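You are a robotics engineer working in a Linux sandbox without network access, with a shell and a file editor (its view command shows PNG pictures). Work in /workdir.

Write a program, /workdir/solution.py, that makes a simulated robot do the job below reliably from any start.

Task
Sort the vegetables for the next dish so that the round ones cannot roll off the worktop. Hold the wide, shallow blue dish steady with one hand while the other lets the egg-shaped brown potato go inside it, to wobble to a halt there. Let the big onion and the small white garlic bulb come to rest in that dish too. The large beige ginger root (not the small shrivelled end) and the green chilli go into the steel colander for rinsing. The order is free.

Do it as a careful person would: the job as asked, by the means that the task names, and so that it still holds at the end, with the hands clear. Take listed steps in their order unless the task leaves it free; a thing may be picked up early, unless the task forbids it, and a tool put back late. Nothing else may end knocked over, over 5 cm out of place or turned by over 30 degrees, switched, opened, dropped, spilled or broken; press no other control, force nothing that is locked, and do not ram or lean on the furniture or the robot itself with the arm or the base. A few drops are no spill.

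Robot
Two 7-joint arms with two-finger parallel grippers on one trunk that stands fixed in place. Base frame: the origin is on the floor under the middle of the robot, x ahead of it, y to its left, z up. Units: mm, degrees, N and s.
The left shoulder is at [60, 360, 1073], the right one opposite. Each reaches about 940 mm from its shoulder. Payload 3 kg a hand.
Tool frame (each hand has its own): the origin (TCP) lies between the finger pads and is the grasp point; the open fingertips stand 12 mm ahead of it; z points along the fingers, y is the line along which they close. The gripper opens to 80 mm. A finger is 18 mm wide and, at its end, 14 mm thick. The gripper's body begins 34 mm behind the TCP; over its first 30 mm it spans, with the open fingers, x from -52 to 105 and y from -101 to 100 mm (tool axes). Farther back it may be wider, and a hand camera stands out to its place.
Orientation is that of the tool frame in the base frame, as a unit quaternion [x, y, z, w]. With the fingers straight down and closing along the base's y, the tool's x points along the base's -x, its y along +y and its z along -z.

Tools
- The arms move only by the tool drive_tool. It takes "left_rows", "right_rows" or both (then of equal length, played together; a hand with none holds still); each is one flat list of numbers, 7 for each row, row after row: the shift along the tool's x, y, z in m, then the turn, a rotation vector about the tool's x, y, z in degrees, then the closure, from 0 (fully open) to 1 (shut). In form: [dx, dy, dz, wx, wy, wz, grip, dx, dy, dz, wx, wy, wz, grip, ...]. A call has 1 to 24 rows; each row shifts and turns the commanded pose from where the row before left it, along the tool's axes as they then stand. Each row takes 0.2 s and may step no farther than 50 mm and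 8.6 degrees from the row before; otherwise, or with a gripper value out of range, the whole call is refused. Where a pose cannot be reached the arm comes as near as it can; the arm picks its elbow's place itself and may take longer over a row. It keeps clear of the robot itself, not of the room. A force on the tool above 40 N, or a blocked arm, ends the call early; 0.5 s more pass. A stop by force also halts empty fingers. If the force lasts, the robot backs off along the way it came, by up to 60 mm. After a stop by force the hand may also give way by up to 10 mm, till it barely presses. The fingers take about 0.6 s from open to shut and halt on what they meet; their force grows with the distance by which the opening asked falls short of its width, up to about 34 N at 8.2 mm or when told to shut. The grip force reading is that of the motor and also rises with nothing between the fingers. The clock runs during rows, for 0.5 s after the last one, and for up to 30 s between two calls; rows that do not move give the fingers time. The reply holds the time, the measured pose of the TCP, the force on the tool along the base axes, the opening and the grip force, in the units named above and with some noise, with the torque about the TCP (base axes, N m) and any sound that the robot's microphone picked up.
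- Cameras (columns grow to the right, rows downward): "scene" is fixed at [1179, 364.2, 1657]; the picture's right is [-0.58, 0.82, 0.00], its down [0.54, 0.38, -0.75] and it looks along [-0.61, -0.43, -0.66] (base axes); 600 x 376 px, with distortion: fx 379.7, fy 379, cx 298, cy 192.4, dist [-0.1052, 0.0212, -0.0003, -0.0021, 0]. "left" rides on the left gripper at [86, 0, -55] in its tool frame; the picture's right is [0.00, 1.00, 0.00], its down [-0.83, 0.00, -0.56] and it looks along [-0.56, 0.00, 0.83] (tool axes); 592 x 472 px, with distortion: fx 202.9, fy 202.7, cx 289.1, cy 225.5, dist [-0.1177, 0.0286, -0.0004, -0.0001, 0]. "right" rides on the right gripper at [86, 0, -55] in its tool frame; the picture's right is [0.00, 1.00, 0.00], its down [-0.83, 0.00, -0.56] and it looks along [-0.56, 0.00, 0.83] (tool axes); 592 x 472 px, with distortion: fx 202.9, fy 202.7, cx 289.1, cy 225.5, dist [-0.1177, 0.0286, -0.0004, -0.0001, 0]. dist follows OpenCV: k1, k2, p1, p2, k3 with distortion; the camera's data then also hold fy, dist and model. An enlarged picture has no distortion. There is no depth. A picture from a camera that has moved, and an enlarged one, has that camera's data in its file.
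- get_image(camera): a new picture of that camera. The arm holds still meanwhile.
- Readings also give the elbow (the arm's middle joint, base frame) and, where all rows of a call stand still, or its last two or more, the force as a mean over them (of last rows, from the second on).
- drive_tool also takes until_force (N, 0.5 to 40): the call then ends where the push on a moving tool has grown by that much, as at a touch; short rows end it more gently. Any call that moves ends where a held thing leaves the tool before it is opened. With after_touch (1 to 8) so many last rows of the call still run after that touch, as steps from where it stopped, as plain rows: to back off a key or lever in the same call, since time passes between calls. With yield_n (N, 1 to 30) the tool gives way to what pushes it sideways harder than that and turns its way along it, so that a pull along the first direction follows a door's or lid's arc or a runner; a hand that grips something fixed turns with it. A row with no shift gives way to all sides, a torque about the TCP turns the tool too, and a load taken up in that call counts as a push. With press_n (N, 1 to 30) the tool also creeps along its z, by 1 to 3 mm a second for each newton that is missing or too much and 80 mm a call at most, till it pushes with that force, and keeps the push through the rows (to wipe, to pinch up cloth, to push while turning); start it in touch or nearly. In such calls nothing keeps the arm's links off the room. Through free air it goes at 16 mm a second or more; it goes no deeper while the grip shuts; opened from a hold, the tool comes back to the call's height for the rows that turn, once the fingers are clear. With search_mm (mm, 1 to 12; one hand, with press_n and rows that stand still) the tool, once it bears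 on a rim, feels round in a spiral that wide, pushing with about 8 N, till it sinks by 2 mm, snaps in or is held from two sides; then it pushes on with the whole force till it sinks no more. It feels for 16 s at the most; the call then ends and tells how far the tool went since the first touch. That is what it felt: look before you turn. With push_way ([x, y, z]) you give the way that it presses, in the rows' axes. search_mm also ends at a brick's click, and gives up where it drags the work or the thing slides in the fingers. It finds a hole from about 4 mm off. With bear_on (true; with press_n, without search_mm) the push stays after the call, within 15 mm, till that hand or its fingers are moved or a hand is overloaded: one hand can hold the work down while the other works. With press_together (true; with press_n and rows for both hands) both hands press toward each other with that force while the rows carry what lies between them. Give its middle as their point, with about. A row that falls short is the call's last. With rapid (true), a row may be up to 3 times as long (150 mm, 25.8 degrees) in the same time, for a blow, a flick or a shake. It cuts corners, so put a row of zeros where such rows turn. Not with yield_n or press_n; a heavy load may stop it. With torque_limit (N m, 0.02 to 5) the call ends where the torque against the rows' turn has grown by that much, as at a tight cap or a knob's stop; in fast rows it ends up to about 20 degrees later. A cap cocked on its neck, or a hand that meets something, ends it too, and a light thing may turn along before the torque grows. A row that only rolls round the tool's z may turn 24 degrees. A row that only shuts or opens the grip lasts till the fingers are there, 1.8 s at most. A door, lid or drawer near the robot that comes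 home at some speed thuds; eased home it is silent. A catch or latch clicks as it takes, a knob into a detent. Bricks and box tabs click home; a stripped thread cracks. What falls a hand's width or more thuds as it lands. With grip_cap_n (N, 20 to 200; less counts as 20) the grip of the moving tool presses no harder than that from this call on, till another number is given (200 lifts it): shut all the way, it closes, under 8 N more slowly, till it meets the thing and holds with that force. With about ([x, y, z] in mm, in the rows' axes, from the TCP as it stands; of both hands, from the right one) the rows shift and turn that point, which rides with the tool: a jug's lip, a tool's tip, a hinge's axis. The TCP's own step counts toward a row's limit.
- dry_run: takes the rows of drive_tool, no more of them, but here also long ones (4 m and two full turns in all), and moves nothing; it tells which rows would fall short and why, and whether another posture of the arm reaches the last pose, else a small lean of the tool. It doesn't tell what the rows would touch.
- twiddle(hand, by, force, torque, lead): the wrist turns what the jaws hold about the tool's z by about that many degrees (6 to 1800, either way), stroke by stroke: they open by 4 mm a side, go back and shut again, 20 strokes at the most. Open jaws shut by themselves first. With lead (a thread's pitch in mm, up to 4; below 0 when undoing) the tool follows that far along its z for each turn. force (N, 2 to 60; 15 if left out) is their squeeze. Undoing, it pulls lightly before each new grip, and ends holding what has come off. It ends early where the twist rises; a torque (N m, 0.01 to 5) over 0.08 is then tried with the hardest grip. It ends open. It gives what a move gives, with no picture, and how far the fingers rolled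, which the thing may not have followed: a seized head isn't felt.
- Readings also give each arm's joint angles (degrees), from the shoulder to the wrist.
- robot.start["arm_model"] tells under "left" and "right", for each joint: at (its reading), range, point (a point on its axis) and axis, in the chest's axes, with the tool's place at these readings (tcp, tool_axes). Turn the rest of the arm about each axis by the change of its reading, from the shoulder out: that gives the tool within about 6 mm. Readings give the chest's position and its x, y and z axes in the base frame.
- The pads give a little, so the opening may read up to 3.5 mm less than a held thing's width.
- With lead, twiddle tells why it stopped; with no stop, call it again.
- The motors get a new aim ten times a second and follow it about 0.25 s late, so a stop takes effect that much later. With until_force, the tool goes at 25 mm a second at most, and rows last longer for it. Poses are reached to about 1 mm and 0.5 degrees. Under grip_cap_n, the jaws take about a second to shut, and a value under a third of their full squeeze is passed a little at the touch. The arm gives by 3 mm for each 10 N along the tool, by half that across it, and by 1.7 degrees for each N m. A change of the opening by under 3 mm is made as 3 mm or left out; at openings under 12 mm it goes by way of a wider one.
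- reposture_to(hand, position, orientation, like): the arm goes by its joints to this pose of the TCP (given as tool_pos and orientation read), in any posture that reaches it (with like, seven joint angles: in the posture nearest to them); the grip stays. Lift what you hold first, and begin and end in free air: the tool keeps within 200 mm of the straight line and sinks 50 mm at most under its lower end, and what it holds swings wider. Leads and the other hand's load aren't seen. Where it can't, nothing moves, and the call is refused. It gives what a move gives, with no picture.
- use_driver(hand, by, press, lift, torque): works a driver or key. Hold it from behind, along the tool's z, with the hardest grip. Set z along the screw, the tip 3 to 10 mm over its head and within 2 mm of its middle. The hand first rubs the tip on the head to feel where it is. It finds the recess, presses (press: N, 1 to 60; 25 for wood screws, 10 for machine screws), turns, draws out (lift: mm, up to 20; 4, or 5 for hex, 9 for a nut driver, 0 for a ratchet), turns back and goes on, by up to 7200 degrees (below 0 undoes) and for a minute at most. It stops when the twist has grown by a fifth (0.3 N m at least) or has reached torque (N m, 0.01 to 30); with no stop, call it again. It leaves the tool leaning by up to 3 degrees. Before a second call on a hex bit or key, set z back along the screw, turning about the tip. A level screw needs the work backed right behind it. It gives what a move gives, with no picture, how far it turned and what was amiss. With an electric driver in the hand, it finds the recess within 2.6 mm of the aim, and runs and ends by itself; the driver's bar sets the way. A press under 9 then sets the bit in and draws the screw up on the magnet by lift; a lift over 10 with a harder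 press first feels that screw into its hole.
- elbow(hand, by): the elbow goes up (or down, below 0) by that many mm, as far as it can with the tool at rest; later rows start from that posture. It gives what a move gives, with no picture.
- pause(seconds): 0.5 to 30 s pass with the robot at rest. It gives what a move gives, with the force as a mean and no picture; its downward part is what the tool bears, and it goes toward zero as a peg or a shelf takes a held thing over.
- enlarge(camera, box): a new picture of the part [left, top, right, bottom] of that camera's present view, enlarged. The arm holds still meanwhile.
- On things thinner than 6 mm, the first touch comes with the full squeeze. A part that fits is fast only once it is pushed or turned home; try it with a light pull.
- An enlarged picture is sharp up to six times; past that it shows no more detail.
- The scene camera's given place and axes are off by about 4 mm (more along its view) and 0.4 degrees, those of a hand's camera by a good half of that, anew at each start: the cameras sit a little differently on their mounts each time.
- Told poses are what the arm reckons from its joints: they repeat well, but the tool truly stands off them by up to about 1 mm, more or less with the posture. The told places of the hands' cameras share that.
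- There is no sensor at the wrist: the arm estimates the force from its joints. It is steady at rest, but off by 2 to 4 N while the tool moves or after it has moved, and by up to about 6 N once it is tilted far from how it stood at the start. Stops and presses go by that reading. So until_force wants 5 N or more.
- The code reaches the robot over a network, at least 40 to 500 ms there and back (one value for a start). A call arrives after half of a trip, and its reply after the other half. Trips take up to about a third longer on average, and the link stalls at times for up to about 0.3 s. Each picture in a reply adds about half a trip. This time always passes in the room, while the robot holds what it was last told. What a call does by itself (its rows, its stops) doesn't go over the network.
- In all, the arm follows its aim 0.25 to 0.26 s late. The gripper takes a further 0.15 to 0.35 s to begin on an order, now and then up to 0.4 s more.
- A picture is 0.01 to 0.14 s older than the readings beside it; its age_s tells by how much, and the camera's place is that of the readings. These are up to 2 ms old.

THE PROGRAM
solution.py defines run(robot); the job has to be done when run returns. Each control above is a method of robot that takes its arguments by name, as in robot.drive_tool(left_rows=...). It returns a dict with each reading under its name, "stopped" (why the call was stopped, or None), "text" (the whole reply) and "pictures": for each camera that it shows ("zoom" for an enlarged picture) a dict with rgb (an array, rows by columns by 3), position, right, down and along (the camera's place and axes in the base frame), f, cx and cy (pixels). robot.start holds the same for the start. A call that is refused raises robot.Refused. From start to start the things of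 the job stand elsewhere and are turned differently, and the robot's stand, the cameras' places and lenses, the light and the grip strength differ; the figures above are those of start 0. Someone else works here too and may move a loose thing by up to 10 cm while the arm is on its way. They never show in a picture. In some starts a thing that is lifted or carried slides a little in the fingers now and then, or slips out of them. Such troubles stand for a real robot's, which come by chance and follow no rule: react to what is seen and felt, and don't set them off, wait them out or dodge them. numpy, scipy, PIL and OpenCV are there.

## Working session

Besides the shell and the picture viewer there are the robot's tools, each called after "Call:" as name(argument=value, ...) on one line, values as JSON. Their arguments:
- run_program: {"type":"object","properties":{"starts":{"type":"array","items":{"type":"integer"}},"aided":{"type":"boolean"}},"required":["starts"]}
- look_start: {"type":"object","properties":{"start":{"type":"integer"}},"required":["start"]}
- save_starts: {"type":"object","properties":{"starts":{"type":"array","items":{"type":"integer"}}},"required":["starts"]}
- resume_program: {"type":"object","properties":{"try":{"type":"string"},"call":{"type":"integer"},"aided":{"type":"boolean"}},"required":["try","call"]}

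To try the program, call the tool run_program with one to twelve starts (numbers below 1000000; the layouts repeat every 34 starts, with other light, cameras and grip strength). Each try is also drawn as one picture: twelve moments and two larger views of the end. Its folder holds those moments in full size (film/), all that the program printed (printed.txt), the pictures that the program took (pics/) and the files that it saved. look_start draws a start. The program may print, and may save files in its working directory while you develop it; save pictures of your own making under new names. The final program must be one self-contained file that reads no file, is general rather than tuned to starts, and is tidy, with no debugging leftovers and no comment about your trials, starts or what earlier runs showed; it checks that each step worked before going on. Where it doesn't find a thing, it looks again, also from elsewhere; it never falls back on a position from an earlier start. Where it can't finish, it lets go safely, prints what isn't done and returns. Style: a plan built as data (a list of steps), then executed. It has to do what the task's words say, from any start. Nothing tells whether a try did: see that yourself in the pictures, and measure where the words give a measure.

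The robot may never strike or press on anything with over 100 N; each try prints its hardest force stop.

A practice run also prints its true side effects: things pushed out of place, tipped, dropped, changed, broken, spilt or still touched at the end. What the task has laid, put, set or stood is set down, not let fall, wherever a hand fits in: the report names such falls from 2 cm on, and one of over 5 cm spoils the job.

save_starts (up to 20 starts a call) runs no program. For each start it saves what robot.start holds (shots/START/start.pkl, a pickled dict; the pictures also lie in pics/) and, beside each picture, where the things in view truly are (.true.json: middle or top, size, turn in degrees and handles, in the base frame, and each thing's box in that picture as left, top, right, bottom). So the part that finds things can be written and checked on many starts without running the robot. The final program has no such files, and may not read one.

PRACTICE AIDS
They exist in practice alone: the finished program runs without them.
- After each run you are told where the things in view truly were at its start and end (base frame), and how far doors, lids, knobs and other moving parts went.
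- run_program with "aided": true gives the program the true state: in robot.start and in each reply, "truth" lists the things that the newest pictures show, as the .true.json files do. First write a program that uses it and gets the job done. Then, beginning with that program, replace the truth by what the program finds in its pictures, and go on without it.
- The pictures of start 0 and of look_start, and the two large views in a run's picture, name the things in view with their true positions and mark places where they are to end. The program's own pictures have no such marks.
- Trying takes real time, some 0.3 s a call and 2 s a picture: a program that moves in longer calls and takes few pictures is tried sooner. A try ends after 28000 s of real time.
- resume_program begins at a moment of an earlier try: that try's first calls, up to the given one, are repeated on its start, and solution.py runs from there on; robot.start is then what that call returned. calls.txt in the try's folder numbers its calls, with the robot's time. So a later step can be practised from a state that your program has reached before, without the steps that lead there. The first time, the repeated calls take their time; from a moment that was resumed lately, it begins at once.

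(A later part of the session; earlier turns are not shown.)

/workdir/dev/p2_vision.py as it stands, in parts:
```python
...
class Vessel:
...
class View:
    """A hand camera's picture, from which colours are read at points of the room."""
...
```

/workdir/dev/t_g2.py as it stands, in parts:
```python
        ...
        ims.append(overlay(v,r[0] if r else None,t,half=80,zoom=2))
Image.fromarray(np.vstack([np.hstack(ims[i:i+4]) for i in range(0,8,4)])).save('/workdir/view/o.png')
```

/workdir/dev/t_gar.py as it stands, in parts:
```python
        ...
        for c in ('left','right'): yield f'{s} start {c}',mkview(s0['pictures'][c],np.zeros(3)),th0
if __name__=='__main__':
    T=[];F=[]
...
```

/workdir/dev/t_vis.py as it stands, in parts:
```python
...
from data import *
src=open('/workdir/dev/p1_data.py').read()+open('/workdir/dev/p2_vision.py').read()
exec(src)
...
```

Call:
run_program(starts=[0], aided=true)

```text
start 0: the program ran to its end; ended at 1517 s after 621 calls; force stops 0; side effects: none; picture: runs/010_start0/film.png
truly, at the start (base frame, mm): potato middle [732.0, 308.0, 926.0], turned -3.0 degrees; serving dish middle [640.0, -50.0, 922.0], turned -90.0 degrees; onion middle [568.0, 232.0, 939.0], turned -20.0 degrees; garlic bulb middle [633.0, 110.0, 926.0], turned -78.0 degrees; ginger root middle [710.0, -256.0, 914.0], turned 15.0 degrees; colander middle [630.0, -480.0, 962.0], turned -90.0 degrees; chilli middle [560.0, -240.0, 911.0], turned -90.0 degrees
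truly, at the end (base frame, mm): potato middle [592.0, -23.0, 966.0], turned -118.0 degrees; serving dish middle [636.0, -67.0, 922.0], turned -90.0 degrees; onion middle [630.0, -72.0, 945.0], turned 27.0 degrees; garlic bulb middle [677.0, -43.0, 943.0], turned -80.0 degrees; ginger root middle [619.0, -473.0, 936.0], turned 42.0 degrees; colander middle [630.0, -480.0, 962.0], turned -90.0 degrees; chilli middle [657.0, -484.0, 933.0], turned -106.0 degrees; middle burner knob middle [827.0, -350.0, 917.0], turned to 0.0 degrees (shut 0.0, open 170.0); whole chayote middle [890.0, 170.0, 952.0], turned -150.0 degrees; left burner knob middle [827.0, -230.0, 917.0], turned to 0.0 degrees (shut 0.0, open 170.0); whole chayote middle [950.0, 290.0, 955.0], turned -65.0 degrees; kitchen scale tare button middle [845.0, 443.0, 919.0], slid to -0.0 (shut 0.0, open 2.0); wooden board middle [930.0, 215.0, 911.0], turned -88.0 degrees; red silicone spatula middle [943.0, -449.0, 912.0], turned -82.0 degrees; kitchen scale middle [930.0, 500.0, 909.0], turned -89.0 degrees; turner middle [940.0, -15.0, 910.0], turned 0.0 degrees
truly, parts that move: middle burner knob turns from 0 (shut) to 170 (open) degrees: 0 at the start, 0 to 0 on the way, 0 at the end; left burner knob turns from 0 (shut) to 170 (open) degrees: 0 at the start, 0 to 0 on the way, 0 at the end; kitchen scale tare button slides from 0 (shut) to 2 (open) mm: -0 at the start, -0 to -0 on the way, -0 at the end; right burner knob turns from 0 (shut) to 170 (open) degrees: 0 at the start, 0 to 0 on the way, 0 at the end; store cupboard door turns from 0 (shut) to 108 (open) degrees: 0 at the start, 0 to 0 on the way, 0 at the end
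Setback: the dish doesn't stay where it is
Setback: the dish doesn't stay where it is
Setback: the dish doesn't stay where it is
Setback: the dish doesn't stay where it is
Setback: the dish doesn't stay where it is
Setback: the dish doesn't stay where it is
All the vegetables are sorted.
wall 592.60326 board 808.0 max elbow 358.2 calls 621 pics 147
```

```bash
cd /workdir && cut -c1-230 runs/010_start0/log.txt | head -130
```

```text
  #1 t2.3 l n8  -> [ 689.5  250.9 1169.4   -0.1    7.9    0.1] w80.0 g0.0 F[-1.1, 0.4, 3.1] j[9, 21, 0, 74, 1, 93, 9] el329 
  #2 t5.0 r n10  -> [ 689.6 -349.9 1180.1    0.1    8.     0.1] w80.0 g0.1 F[-0.5, 0.5, -0.4] j[3, 19, -3, 75, 1, 94, 0] el-354 
LOOK v01 left dish~[-0.5 -4.3] garlic~[ 0.5 -1. ] onion~[ 1.2 -0.1] potato~[ 0.9 -2. ]
LOOK v02 right chilli~[ 0.1 -1.2] colander~[-0.8  0.3] dish~[-0.2  1.9] ginger~[ 3.4 -0. ]
== Step(vegetable='chilli', vessel='colander', steadied=False)
choose_grasp right ('chilli',) [ 560.2 -241.2  917.    85.     0.     0. ] open 40 cost 16.0 w 18.022465610307332 (0.0s)
  #5 t8.3 l n3  -> [ 690.1  249.5 1170.3   -0.1    7.9    0. ] w80.0 g0.2 F[-1.1, -1.1, 2.5] j[9, 21, 0, 74, 1, 93, 10] el329 
choose_grasp right ('chilli',) [ 560.2 -241.2  917.    85.     0.     0. ] open 40 cost 16.0 w 18.022465610307332 (0.0s)
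  #6 t11.9 r n14  -> [ 559.9 -241.7 1065.9   85.1    0.    -0. ] w80.0 g0.0 F[-0.3, 0.2, 0.5] j[8, -5, 5, 126, 0, 60, -72] el-345 
LOOK v03 right chilli~[ 0.4 -2.8] ginger~[ 3.8 -0.4]
choose_grasp right ('chilli',) [ 560.  -238.8  917.    90.     0.     0. ] open 38 cost 15.6 w 17.0 (0.0s)
  #8 t14.1 r n3  -> [ 560.6 -237.8 1055.7   89.6   -0.     0.2] w80.0 g0.1 F[-0.5, 0.6, 0.0] j[9, -5, 5, 126, 0, 58, -76] el-344 
  #9 t17.8 r n9 {'until_force': 7.0} -> [ 560.1 -238.4  982.7   90.2    0.    -0. ] w80.0 g0.1 F[1.3, 0.6, -0.4] j[9, 1, 5, 132, 0, 48, -76] el-340 
LOOK v04 right chilli~[ 0.5 -4.3] ginger~[4. 0.]
choose_grasp right ('chilli',) [ 560.5 -248.3  917.    90.     0.     0. ] open 37 cost 15.6 w 18.0 (0.0s)
  #11 t19.9 r n3  -> [ 559.8 -249.4  982.4   90.2   -0.4   -0.2] w80.0 g0.0 F[0.4, 0.6, -0.7] j[8, 0, 4, 132, 0, 48, -78] el-342 
  #12 t21.6 r n1  -> [ 560.2 -249.   982.5   90.2   -0.4   -0.2] w37.2 g0.1 F[0.1, 0.0, -0.4] j[8, 1, 4, 132, 0, 48, -78] el-342 
  #13 t25.0 r n8 {'until_force': 7.0} -> [ 560.1 -249.1  917.2   90.1    0.1   -0.1] w37.2 g0.1 F[-0.1, 0.9, 0.0] j[8, 8, 4, 134, -1, 38, -77] el-336 
  #14 t27.3 r n1 {'grip_cap_n': 20} -> [ 560.1 -249.1  917.2   90.1    0.1   -0.1] w16.5 g18.5 F[-0.1, 0.9, 0.0] j[8, 8, 4, 134, -1, 38, -77] el-336 
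  #15 t28.6 r n3  -> [ 560.1 -249.1  917.2   90.1    0.1   -0.1] w16.5 g18.4 F[-0.2, 0.9, 0.0] j[8, 8, 4, 134, -1, 38, -77] el-336 
  #16 t30.1 r n4  -> [ 560.9 -248.4  936.7   90.1    0.1   -0.1] w16.5 g18.5 F[0.5, -0.2, -1.5] j[8, 5, 5, 134, -1, 41, -77] el-338 
choose_release right ('colander',) [ 629.3 -483.1  962.6   90.    15.     0. ] open 34 cost 0.0 w None (0.1s)
  #17 t32.6 r n8  -> [ 560.3 -248.3  999.7   90.1    0.1   -0.1] w16.5 g18.3 F[-1.5, 0.1, -1.0] j[8, -1, 5, 131, 0, 50, -78] el-343 
  #18 t36.3 r n15  -> [ 628.5 -483.2 1080.8   89.6   15.3    0.1] w16.5 g18.3 F[0.4, 1.3, 0.2] j[-3, 4, -6, 113, -17, 62, -90] el-373 
LOOK v05 right colander~[ 1.  -0.8]
choose_release right ('colander',) [ 631.1 -484.1  962.6   90.    15.     0. ] open 34 cost 0.0 w None (0.1s)
  #20 t38.6 r n3  -> [ 630.9 -484.1 1080.7   90.2   15.    -0.2] w16.5 g17.6 F[0.0, 2.0, 0.3] j[-3, 5, -6, 112, -16, 62, -91] el-373 
  #21 t44.0 r n12 {'until_force': 7.0} -> [ 631.2 -483.5  962.5   90.1   14.7    0.2] w16.5 g18.1 F[0.1, 0.2, -0.8] j[-3, 13, -6, 120, -18, 46, -87] el-377 
  #22 t45.3 r n1  -> [ 631.2 -483.5  962.6   90.1   14.7    0.2] w34.5 g0.0 F[0.1, 0.3, -0.7] j[-3, 13, -6, 120, -18, 46, -87] el-377 
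  #23 t46.8 r n4  -> [ 631.2 -483.5  962.5   90.1   14.7    0.2] w34.5 g0.0 F[0.2, 0.3, -0.7] j[-3, 13, -6, 120, -18, 46, -87] el-377 
  #24 t49.1 r n8  -> [ 631.1 -483.3  992.7   90.1   14.6    0.3] w34.5 g0.2 F[-0.5, 0.7, -0.8] j[-3, 10, -6, 119, -18, 50, -88] el-376 
  #25 t50.8 r n5  -> [ 630.9 -483.3 1064.5   90.1   14.7    0.2] w34.5 g0.1 F[0.1, 0.5, -0.6] j[-3, 5, -5, 114, -16, 59, -90] el-374 
  #26 t52.2 r n1  -> [ 630.9 -483.2 1064.9   90.1   14.7    0.2] w79.8 g0.0 F[0.0, 0.7, -0.8] j[-3, 5, -5, 114, -16, 59, -90] el-374 
  #27 t55.8 r n14  -> [ 666.7 -479.9 1151.8   -0.4   10.1    0.3] w79.8 g0.1 F[-0.7, 0.3, -1.0] j[-2, 18, -11, 81, 1, 91, -12] el-380 
LOOK v06 right chilli@col~[-0.5 -2.1] colander~[0.2 0.4]
LOOK v07 right chilli@col~[-0.5 -1.9] colander~[0.2 0.2]
== Step(vegetable='ginger', vessel='colander', steadied=False)
choose_grasp right ('ginger',) [ 713.5 -255.   920.    25.     0.     0. ] open 80 cost 21.2 w 61.47345609408849 (0.0s)
choose_grasp right ('ginger',) [ 713.5 -255.   920.    25.     0.     0. ] open 80 cost 21.2 w 61.47345609408849 (0.0s)
  #31 t62.1 r n9  -> [ 712.8 -255.  1065.6   25.1   -0.1   -0.1] w79.8 g0.0 F[-0.2, -0.7, -0.3] j[9, 20, 0, 92, 0, 68, -16] el-330 
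LOOK v08 right dish~[0.2 1. ] ginger~[3.6 0.2]
choose_grasp right ('ginger',) [ 713.3 -255.1  920.    20.     0.     0. ] open 80 cost 18.9 w 64.99236820951032 (0.0s)
  #33 t64.3 r n3  -> [ 712.7 -255.4 1055.5   20.2   -0.    -0.1] w79.8 g0.0 F[-0.6, 0.1, 0.6] j[10, 20, -1, 93, 0, 66, -11] el-329 
  #34 t67.9 r n8 {'until_force': 7.0} -> [ 713.4 -255.2  984.4   20.3   -0.    -0.1] w79.8 g0.0 F[-1.0, 0.0, 0.3] j[10, 24, -1, 98, 0, 58, -11] el-327 
LOOK v09 right ginger~[3.9 0.1]
choose_grasp right ('ginger',) [ 713.7 -255.2  920.    15.     0.     0. ] open 80 cost 19.6 w 64.83903726058107 (0.0s)
  #36 t70.1 r n3  -> [ 714.2 -255.7  984.9   14.9   -0.2    0.3] w79.8 g0.1 F[-1.0, 0.3, -0.7] j[10, 24, -2, 98, 0, 58, -6] el-325 
  #37 t73.4 r n8 {'until_force': 7.0} -> [ 713.  -255.4  919.7   14.9    0.5   -0.1] w79.8 g0.0 F[-0.3, 0.2, 0.0] j[12, 29, -3, 100, 2, 51, -7] el-318 
  #38 t74.9 r n1 {'grip_cap_n': 30} -> [ 713.4 -255.1  919.8   14.9    0.5   -0.1] w65.0 g27.9 F[-0.6, -0.2, 0.2] j[12, 29, -3, 100, 2, 51, -7] el-317 
  #39 t76.2 r n3  -> [ 713.5 -255.   919.8   14.9    0.5   -0.1] w65.0 g28.0 F[-0.3, -0.3, 0.0] j[12, 29, -3, 100, 2, 51, -7] el-317 
  #40 t77.7 r n4  -> [ 713.3 -254.9  939.7   14.9    0.5   -0.1] w65.0 g28.1 F[-0.5, 0.1, -0.7] j[12, 28, -3, 100, 2, 53, -7] el-319 
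choose_release right ('colander',) [ 629.6 -477.6  958.6   30.     0.     0. ] open 80 cost 0.0 w None (0.0s)
  #41 t80.4 r n9  -> [ 712.8 -255.2 1015.2   14.9    0.5   -0.1] w65.0 g27.9 F[-0.9, 1.2, -1.7] j[12, 23, -3, 96, 1, 62, -7] el-324 
  #42 t84.1 r n15  -> [ 628.7 -476.9 1080.1   29.5   -0.2    0.2] w65.0 g28.2 F[1.2, 1.7, -1.0] j[-2, 5, -10, 111, 1, 64, -42] el-378 
LOOK v10 right colander~[ 1.  -1.2]
choose_release right ('colander',) [ 630.3 -479.1  958.6   30.     0.     0. ] open 80 cost 0.0 w None (0.0s)
  #44 t86.1 r n3  -> [ 630.3 -478.9 1079.    30.    -0.2    0.2] w65.0 g27.8 F[0.5, 2.2, -0.9] j[-2, 6, -10, 110, 1, 64, -43] el-378 
  #45 t91.8 r n13 {'until_force': 7.0} -> [ 629.7 -479.2  959.7   30.     0.2   -0.1] w65.0 g27.3 F[-0.7, 1.3, -0.5] j[-3, 14, -9, 118, 3, 48, -44] el-381 
  #46 t93.0 r n1  -> [ 629.7 -479.3  959.8   30.     0.2   -0.1] w80.0 g0.1 F[-0.6, 1.3, 0.1] j[-3, 14, -9, 118, 3, 48, -44] el-381 
  #47 t94.5 r n4  -> [ 629.7 -479.3  959.8   30.     0.2   -0.1] w80.0 g0.0 F[-0.6, 1.3, 0.2] j[-3, 14, -9, 118, 3, 48, -44] el-381 
  #48 t96.8 r n8  -> [ 629.7 -479.2  989.8   30.     0.2   -0.1] w80.0 g0.3 F[-1.0, 0.4, -0.9] j[-3, 11, -10, 117, 2, 52, -43] el-380 
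  #49 t98.7 r n6  -> [ 629.7 -479.3 1065.    30.     0.1   -0.1] w80.0 g0.1 F[-0.1, 0.2, -0.6] j[-3, 6, -10, 112, 1, 62, -43] el-379 
  #50 t99.5 r n1  -> [ 629.7 -479.3 1064.6   30.     0.2   -0.1] w80.0 g0.0 F[-0.1, 0.1, -0.6] j[-3, 6, -10, 112, 1, 62, -43] el-379 
  #51 t101.1 r n4  -> [ 630.7 -479.2 1092.8   30.     0.1   -0.1] w80.0 g0.1 F[0.4, -1.3, -0.4] j[-3, 5, -10, 109, 1, 66, -42] el-379 
  #52 t103.3 r n8  -> [ 665.5 -480.9 1151.     0.3   10.     0.2] w80.0 g0.1 F[-0.6, 1.1, -1.0] j[-1, 18, -11, 82, 1, 91, -13] el-380 
LOOK v11 right chilli@col~[ 0.3 -3.2] ginger@col~[5.4 3.4]
LOOK v12 right chilli@col~[ 0.4 -3. ] ginger@col~[5.5 3.4]
== Step(vegetable='potato', vessel='dish', steadied=True)
choose_grasp left ('potato',) [732.9 305.2 929.   -5.    0.    0. ] open 80 cost 12.7 w 62.502604053445246 (0.0s)
choose_rim_hold right () [ 623.6 -143.5  943.   -10.     0.   -25. ] open 66 cost 0.0 w None (0.0s)
  #56 t110.0 r n11  -> [ 624.  -143.1 1086.9  -10.2    0.   -25.1] w80.0 g0.1 F[-1.2, 0.1, 1.4] j[13, 4, 3, 115, 28, 53, 10] el-333 
LOOK v13 right dish~[-0.5  1. ]
choose_rim_hold right () [ 622.8 -143.5  943.   -10.     0.   -25. ] open 66 cost 0.0 w None (0.0s)
  #58 t112.3 r n4  -> [ 622.8 -144.1 1012.8  -10.2    0.   -25.2] w80.0 g0.1 F[-1.1, -0.6, 0.9] j[13, 9, 4, 120, 32, 44, 5] el-326 
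LOOK v14 right dish~[-0.8  0.8]
choose_rim_hold right () [ 622.6 -143.8  943.   -10.     0.   -25. ] open 66 cost 0.0 w None (0.0s)
  #60 t114.3 r n1  -> [ 622.8 -144.  1012.9   -9.7    0.1  -25.2] w66.0 g0.0 F[-0.6, -0.4, 1.1] j[13, 9, 4, 120, 32, 44, 5] el-326 
  #61 t117.9 r n8 {'until_force': 7.0} -> [ 622.6 -144.1  942.9  -10.2    0.   -25.2] w66.0 g0.0 F[-0.7, 0.3, 1.1] j[12, 15, 5, 122, 37, 36, -1] el-317 
  #62 t120.5 r n1 {'grip_cap_n': 20.0} -> [ 622.8 -143.9  943.9  -10.2    0.1  -25.7] w23.3 g17.5 F[-0.3, 1.9, 2.6] j[12, 15, 6, 122, 38, 36, -2] el-318 
  #63 t121.7 r n3  -> [ 622.9 -143.8  943.9  -10.1   -0.   -26.1] w22.9 g19.9 F[-0.6, 1.2, 2.5] j[12, 15, 6, 122, 38, 36, -2] el-318 
choose_grasp left ('potato',) [732.9 305.2 929.   -5.    0.    0. ] open 80 cost 12.7 w 62.502604053445246 (0.0s)
  #64 t123.6 l n5  -> [ 732.9  305.6 1100.1   -4.9    0.3    0. ] w80.0 g0.1 F[-0.9, 1.1, 1.0] j[5, 22, -1, 84, 0, 74, 0] el343 
  #65 t125.8 l n5 {'until_force': 7.0} -> [ 732.7  305.  1065.5   -4.9   -0.5   -0. ] w80.0 g0.1 F[-1.8, 0.4, -0.5] j[5, 22, -1, 89, 0, 68, 0] el343 
LOOK v15 left garlic~[-1.  -1.4] potato~[ 1.3 -0.8]
choose_grasp left ('potato',) [737.3 306.4 929.    0.    0.    0. ] open 80 cost 12.5 w 63.0 (0.0s)
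  #67 t127.9 l n3  -> [ 737.5  306.3 1055.4    0.     0.2   -0. ] w80.0 g0.0 F[-0.3, 1.7, 3.2] j[6, 24, -2, 87, 1, 69, 4] el342 
  #68 t131.2 l n8 {'until_force': 7.0} -> [737.2 306.7 993.8   0.    0.2  -0. ] w80.0 g0.0 F[0.9, -0.1, 3.6] j[6, 27, -2, 92, 1, 61, 4] el340 
LOOK v16 left potato~[ 0.5 -0.6]
choose_grasp left ('potato',) [732.5 307.4 929.   -5.    0.    0. ] open 80 cost 12.7 w 61.99186228397194 (0.0s)
  #70 t133.3 l n3  -> [732.2 306.9 994.1  -5.3  -0.5  -0.1] w80.0 g0.0 F[-2.1, 1.4, 1.6] j[5, 26, -1, 94, 0, 60, -1] el342 
  #71 t136.7 l n8 {'until_force': 7.0} -> [731.6 307.8 928.4  -4.7   0.1   0.2] w80.0 g0.0 F[-0.7, -1.0, 2.7] j[5, 30, -1, 97, 1, 53, -1] el341 
  #72 t138.4 l n1 {'grip_cap_n': 30} -> [731.6 307.7 928.7  -4.7   0.1   0.2] w64.4 g30.1 F[-0.3, -1.2, 2.2] j[5, 30, -1, 97, 1, 53, -1] el341 
  #73 t139.7 l n3  -> [731.5 307.8 928.7  -4.7   0.1   0.2] w64.4 g29.7 F[-0.4, -1.6, 2.3] j[5, 30, -1, 97, 1, 53, -1] el341 
  #74 t141.2 l n4  -> [732.7 308.1 949.4  -4.7   0.1   0.2] w64.4 g29.5 F[-2.1, 1.0, -0.1] j[5, 29, -1, 96, 1, 55, -1] el342 
choose_release left ('dish',) [631.9  -8.6 960.1  45.   15.    0. ] open 80 cost 0.0 w None (2.1s)
  #75 t148.0 l n19  -> [ 631.3   -8.9 1065.1   44.7   15.1   -0.2] w64.4 g29.5 F[-0.9, 0.3, -0.7] j[26, 27, 3, 82, 13, 76, 70] el260 
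  #76 t151.4 l n8 {'until_force': 7.0} -> [ 631.8   -8.5 1000.2   45.2   15.1   -0.2] w64.4 g29.4 F[-0.3, 2.1, -0.8] j[26, 29, 4, 87, 14, 68, 69] el255 
LOOK v17 left
  #78 t154.4 l n8  -> [ 631.8   -8.7 1066.6   45.2   15.1   -0.2] w64.4 g29.3 F[-0.9, -0.2, -1.7] j[26, 27, 4, 82, 13, 76, 71] el260 
  #79 t158.4 l n17  -> [ 689.8  249.9 1169.9   -0.1    7.9   -0.1] w64.4 g29.2 F[0.2, 1.3, -0.5] j[9, 21, 0, 74, 1, 93, 10] el329 
LOOK v18 left dish~[-1.  -3.5] garlic~[ 0.5 -0.9] onion~[ 0.9 -0.4]
choose_release left ('dish',) [655.8 -15.  966.2  30.   15.    0. ] open 80 cost 0.0 w None (2.5s)
  #81 t166.0 l n17  -> [ 656.2  -15.4 1071.3   29.7   15.1    0.2] w64.4 g29.9 F[-0.1, -2.4, -0.7] j[25, 36, 5, 66, 10, 86, 58] el246 
  #82 t169.6 l n8 {'until_force': 7.0} -> [ 656.2  -15.2 1000.7   30.2   15.1    0.1] w64.4 g29.7 F[-2.0, 0.0, 0.5] j[25, 37, 5, 74, 10, 77, 56] el244 
LOOK v19 left
  #84 t172.6 l n8  -> [ 655.6  -14.5 1070.8   30.2   15.1    0.1] w64.4 g29.6 F[-0.3, 1.3, -0.8] j[25, 35, 5, 67, 10, 86, 58] el247 
  #85 t176.7 l n17  -> [ 689.2  249.8 1170.7    0.4    7.8   -0.1] w64.4 g29.6 F[-1.1, 0.9, -0.3] j[9, 21, 1, 74, 1, 93, 10] el329 
LOOK v20 left dish~[-1.  -3.6] garlic~[ 0.2 -1.3] onion~[ 1.  -0.5]
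choose_release left ('dish',) [655.8 -15.1 966.7  30.   15.    0. ] open 80 cost 0.0 w None (2.3s)
  #87 t184.0 l n17  -> [ 654.8  -15.1 1071.6   29.7   14.8   -0. ] w64.4 g29.5 F[0.9, -1.0, -0.8] j[25, 35, 6, 67, 10, 86, 58] el247 
  #88 t187.7 l n8 {'until_force': 7.0} -> [ 655.6  -15.2 1000.2   30.2   14.9    0. ] w64.4 g29.6 F[-0.5, 0.4, -1.4] j[25, 37, 5, 75, 10, 76, 57] el245 
LOOK v21 left
  #90 t190.7 l n8  -> [ 655.5  -14.9 1071.6   30.2   15.3    0.2] w64.4 g29.3 F[0.7, -1.6, 0.2] j[25, 36, 6, 66, 10, 86, 58] el248 
  #91 t194.8 l n17  -> [ 689.7  249.7 1170.5    0.2    8.    -0.2] w64.4 g29.0 F[-0.5, -1.6, -0.8] j[8, 21, 1, 74, 1, 93, 10] el330 
LOOK v22 left dish~[-0.8 -3.7] garlic~[ 0.5 -0.9] onion~[ 1.2 -0.3]
choose_release left ('dish',) [631.9  -7.  968.5  45.   15.    0. ] open 80 cost 0.0 w None (2.6s)
  #93 t202.3 l n17  -> [ 631.2   -6.6 1062.    44.6   15.3    0.1] w64.4 g29.6 F[-1.9, 2.2, -0.6] j[25, 27, 5, 83, 13, 75, 70] el263 
  #94 t205.6 l n8 {'until_force': 7.0} -> [632.1  -7.3 999.3  45.   14.8   0.2] w64.4 g29.8 F[-0.1, 0.1, -2.7] j[27, 29, 3, 88, 14, 67, 68] el254 
LOOK v23 left
  #96 t208.6 l n8  -> [ 631.6   -7.2 1063.    45.    14.8    0.2] w64.4 g29.7 F[-1.2, 0.2, 0.1] j[27, 26, 3, 83, 14, 75, 70] el260 
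  #97 t212.7 l n17  -> [ 690.1  250.2 1170.8    0.2    8.3   -0.2] w64.4 g29.2 F[-1.2, 1.2, 0.9] j[10, 21, 0, 73, 1, 93, 10] el328 
LOOK v24 left dish~[-1.  -3.8] garlic~[ 0.5 -0.8] onion~[ 1.  -0.5]
choose_release left ('dish',) [655.8 -15.3 966.4  30.   15.    0. ] open 80 cost 0.0 w None (2.6s)
  #99 t220.3 l n17  -> [ 656.   -16.3 1071.1   29.9   14.8    0.2] w64.4 g29.5 F[-0.5, -1.3, -2.3] j[26, 36, 4, 67, 10, 86, 58] el245 
  #100 t223.9 l n8 {'until_force': 7.0} -> [ 655.5  -15.  1000.6   29.8   14.8    0.2] w64.4 g29.8 F[-1.9, 1.0, 0.3] j[26, 37, 4, 75, 10, 76, 56] el244 
LOOK v25 left
  #102 t226.8 l n8  -> [ 655.4  -14.6 1071.3   29.9   15.3   -0.2] w64.4 g29.7 F[-1.3, -0.3, -2.1] j[26, 36, 4, 66, 10, 86, 58] el246 
  #103 t230.9 l n17  -> [ 689.2  250.  1170.1    0.3    7.9    0.1] w64.4 g29.6 F[-1.0, -1.2, -0.6] j[9, 21, 0, 74, 1, 93, 10] el329 
LOOK v26 left dish~[-0.8 -3.6] garlic~[ 0.2 -1.3] onion~[ 0.9 -0.4]
choose_release left ('dish',) [631.9  -6.9 969.   45.   15.    0. ] open 80 cost 0.0 w None (2.7s)
```

View /workdir/runs/010_start0/film.png

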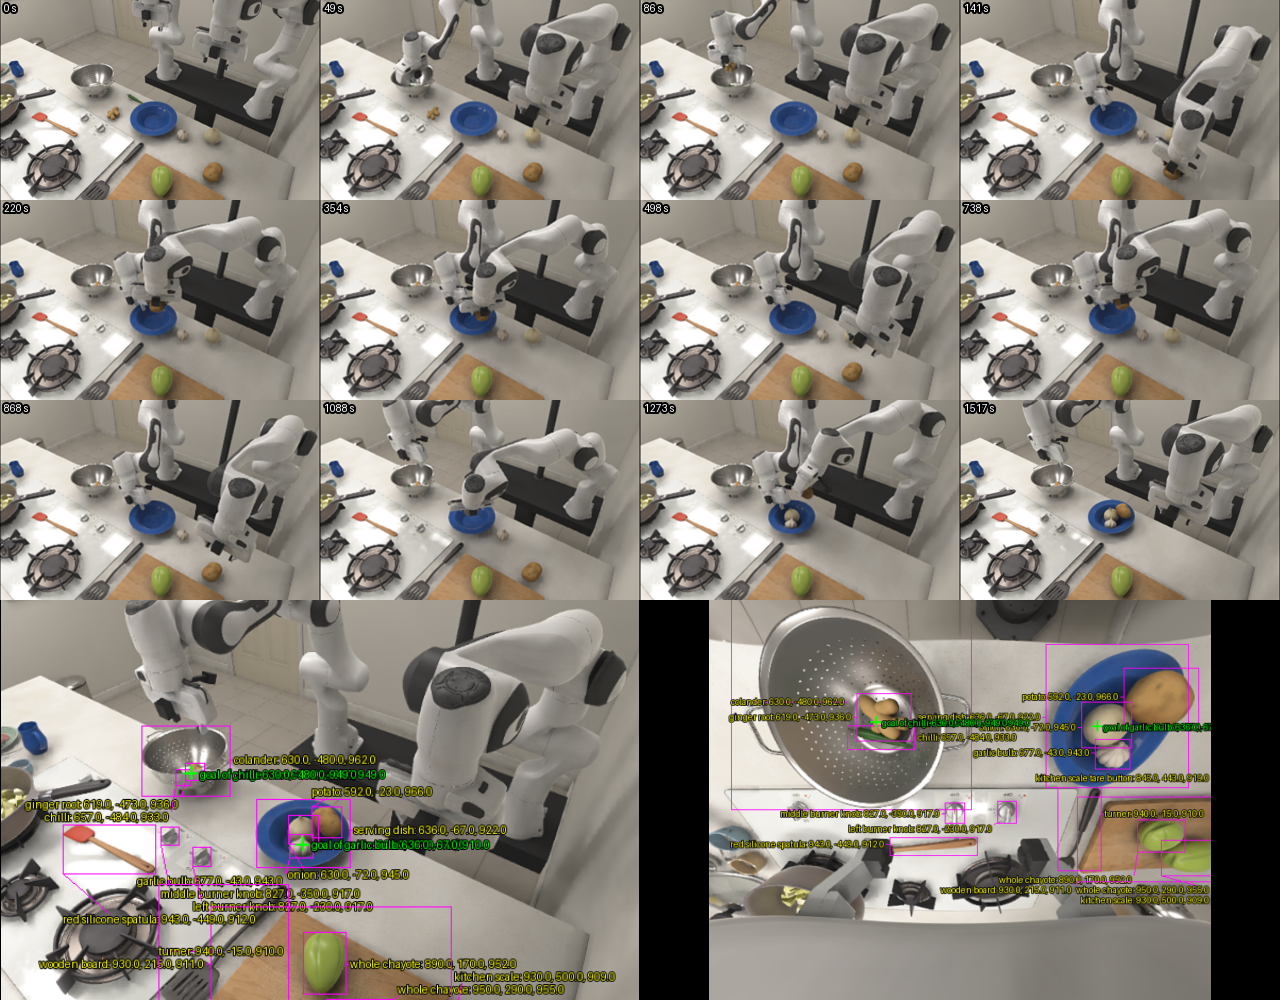

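```bash
cd /workdir && grep -v '^  #' runs/010_start0/log.txt | awk '/vegetable=.onion/{f=1} f' | cut -c1-170 | head -70; cat > dev/show.py <<'EOF'
import sys,pickle,numpy as np,cv2
from PIL import Image
sys.dont_write_bytecode=True
exec(open('/workdir/dev/p1_data.py').read()+open('/workdir/dev/p2_vision.py').read())
def load(run,n):
    p,err,parts,truth,ves=pickle.load(open(f'/workdir/runs/{run}/v{int(n):02d}.pkl','rb'))
    return View(p,err,parts),truth,{k:Vessel(*v) for k,v in ves.items()}
if __name__=='__main__':
    ims=[]; run=None
    for a in sys.argv[1:]:
        if not a.isdigit(): run=a; continue
        v,_,_=load(run,a); im=v.picture['rgb'].copy()
        m=np.isnan(v.colours[...,0]).astype(np.uint8)
        cv2.drawContours(im,cv2.findContours(m,cv2.RETR_LIST,cv2.CHAIN_APPROX_NONE)[0],-1,(255,0,0),1)
        cv2.putText(im,f'{run} {a}',(5,420),0,.6,(255,255,0),2); ims.append(im[:430])
    while len(ims)%3 and len(ims)>3: ims.append(ims[0]*0)
    Image.fromarray(np.vstack([np.hstack(ims[i:i+3]) for i in range(0,len(ims),3)])).save('/workdir/view/o.png')
EOF
python3 dev/show.py 010_start0 5 11 14 17 19 147
```

```text
== Step(vegetable='onion', vessel='dish', steadied=False)
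choose_grasp left ('onion',) [572.8 231.2 938.8  -5.   30.    0. ] open 80 cost 14.0 w 73.90706356937054 (0.0s)
choose_grasp right ('onion',) [565.2 232.8 938.8 160.   30.    0. ] open 80 cost 17.9 w 73.90706356937054 (0.0s)
choose_grasp left ('onion',) [572.8 231.2 938.8  -5.   30.    0. ] open 80 cost 14.0 w 73.90706356937054 (0.0s)
LOOK v102 left onion~[-1.2 -0.5]
choose_grasp left ('onion',) [570.7 231.2 938.8  -5.   30.    0. ] open 80 cost 13.4 w 72.91753098990328 (0.0s)
LOOK v103 left onion~[-1.6 -0.3]
choose_grasp left ('onion',) [570.4 231.4 938.8  -5.   30.    0. ] open 80 cost 13.4 w 72.44918555510536 (0.0s)
choose_release left ('dish',) [640.3 -62.4 946.4  45.   30.    0. ] open 80 cost 0.0 w None (1.3s)
LOOK v104 left dish~[-0.8 -0.8]
choose_release left ('dish',) [639.6 -59.8 946.4  45.   30.    0. ] open 80 cost 0.0 w None (1.4s)
LOOK v105 left dish~[ 0.2 -0.9] garlic~[-0.5 -0.6] onion@dis~[ 0.4 -1.2]
LOOK v106 left dish~[ 0.2 -1. ] garlic~[-0.2 -0.7] onion@dis~[ 0.6 -1.2]
== Step(vegetable='garlic', vessel='dish', steadied=False)
choose_grasp left ('garlic',) [633.4 110.1 920.9  50.   10.    0. ] open 78 cost 10.0 w 55.98560287612603 (0.0s)
choose_grasp right ('garlic',) [632.8 109.3 921.   55.    0.    0. ] open 78 cost 11.1 w 55.98560287612603 (0.0s)
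choose_grasp left ('garlic',) [633.4 110.1 920.9  50.   10.    0. ] open 78 cost 10.0 w 55.98560287612603 (0.0s)
LOOK v107 left dish~[2.  0.8] garlic~[0.  0.1] onion@dis~[ 0.9 -2.5]
choose_grasp left ('garlic',) [633.6 110.9 920.9  55.   10.    0. ] open 78 cost 9.4 w 55.98560287612603 (0.0s)
LOOK v108 left dish~[2.2 1.2] garlic~[-0.5  0.2]
choose_grasp left ('garlic',) [633.1 111.1 920.9  55.   10.    0. ] open 78 cost 9.3 w 55.98560287612603 (0.0s)
choose_release left ('dish',) [679.2 -20.8 954.7  45.    0.    0. ] open 72 cost 0.0 w None (1.0s)
LOOK v109 left dish~[2.8 0.8] onion@dis~[ 0.1 -0.9]
choose_release left ('dish',) [695.8 -37.3 955.9  30.    0.    0. ] open 72 cost 0.0 w None (0.9s)
LOOK v110 left dish~[2.8 0.8] onion@dis~[ 0.2 -0.5]
choose_release left ('dish',) [687.8 -29.3 956.3  30.    0.    0. ] open 72 cost 0.0 w None (0.9s)
LOOK v111 left dish~[ 0.2 -0.7] garlic@dis~[4.2 2.2] onion@dis~[1.6 0.3]
LOOK v112 left dish~[ 0.2 -0.7] garlic@dis~[4.3 2. ] onion@dis~[1.6 0.2]
LOOK v113 left dish~[-0.2 -4.6] garlic@dis~[ 5.7 -0.5] potato~[ 0.5 -2.3]
LOOK v114 right chilli@col~[ 0.2 -2.1] colander~[-0.8  0.1] dish~[0. 2.] garlic@dis~[2.7 5.5] ginger@col~[4.9 0.9] onion@dis~[2.6 2.5]
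== Step(vegetable='chilli', vessel='colander', steadied=False)
== Step(vegetable='ginger', vessel='colander', steadied=False)
== Step(vegetable='potato', vessel='dish', steadied=True)
choose_grasp left ('potato',) [733.4 302.1 929.   -5.    0.    0. ] open 80 cost 11.9 w 62.76407128168822 (0.0s)
choose_rim_hold right () [ 620.3 -154.6  943.   -10.     0.   -25. ] open 66 cost 0.0 w None (0.0s)
LOOK v115 right dish~[0.  0.8] garlic@dis~[1.2 3.2] onion@dis~[3.6 1.1]
choose_rim_hold right () [ 620.3 -155.8  943.   -10.     0.   -25. ] open 66 cost 0.0 w None (0.0s)
LOOK v116 right dish~[0.  0.8]
choose_rim_hold right () [ 620.3 -155.8  943.   -10.     0.   -25. ] open 66 cost 0.0 w None (0.0s)
choose_grasp left ('potato',) [733.4 302.1 929.   -5.    0.    0. ] open 80 cost 11.9 w 62.76407128168822 (0.0s)
LOOK v117 left potato~[ 0.6 -1.4]
choose_grasp left ('potato',) [737.5 302.7 929.   -5.    0.    0. ] open 80 cost 13.0 w 63.07521272481135 (0.1s)
LOOK v118 left potato~[-0.  -0.9]
choose_grasp left ('potato',) [732.9 303.6 929.   -5.    0.    0. ] open 80 cost 12.3 w 60.983474898867556 (0.0s)
choose_release left ('dish',) [587.7 -20.5 974.2 -90.  -15.  -12. ] open 80 cost 0.0 w None (1.8s)
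LOOK v119 left
LOOK v120 left dish~[-0.5 -3.3] garlic@dis~[ 5.4 -0.8]
choose_release left ('dish',) [587.2 -26.6 974.1 -90.  -15.  -12. ] open 80 cost 0.0 w None (1.8s)
LOOK v121 left
LOOK v122 left dish~[-0.8 -3.9] garlic@dis~[4.9 2.4]
choose_release left ('dish',) [595.6 -19.1 975.  -90.  -15.    0. ] open 80 cost 0.0 w None (1.8s)
LOOK v123 left
LOOK v124 left dish~[-0.2 -3.3] garlic@dis~[4.8 1.7]
choose_release left ('dish',) [587.5 -26.6 974.2 -90.  -15.  -12. ] open 80 cost 0.0 w None (1.7s)
LOOK v125 left
LOOK v126 left dish~[-0.2 -3.6] garlic@dis~[10.7  8.2]
choose_release left ('dish',) [587.5 -26.9 974.2 -90.  -15.  -12. ] open 80 cost 0.0 w None (1.8s)
LOOK v127 left
LOOK v128 left dish~[-0.5 -3.2] garlic@dis~[10.6  8.2]
choose_release left ('dish',) [595.8 -18.5 975.  -90.  -15.    0. ] open 80 cost 0.0 w None (1.7s)
LOOK v129 left
LOOK v130 left dish~[-0.5 -3.4] garlic@dis~[10.4  9. ]
choose_release left ('dish',) [587.2 -26.7 974.1 -90.  -15.  -12. ] open 80 cost 0.0 w None (1.7s)
LOOK v131 left
LOOK v132 left dish~[-0.8 -3.9] garlic@dis~[9.5 5.6]
choose_release left ('dish',) [595.6 -19.1 975.  -90.  -15.    0. ] open 80 cost 0.0 w None (1.7s)
Setback: the dish doesn't stay where it is
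== Step(vegetable='potato', vessel='dish', steadied=True)
choose_grasp left ('potato',) [731.9 304.7 929.2 -10.    0.    0. ] open 80 cost 11.3 w 60.433357297367536 (0.0s)
choose_rim_hold right () [ 619.6 -162.4  943.   -10.     0.   -25. ] open 66 cost 0.0 w None (0.0s)
```

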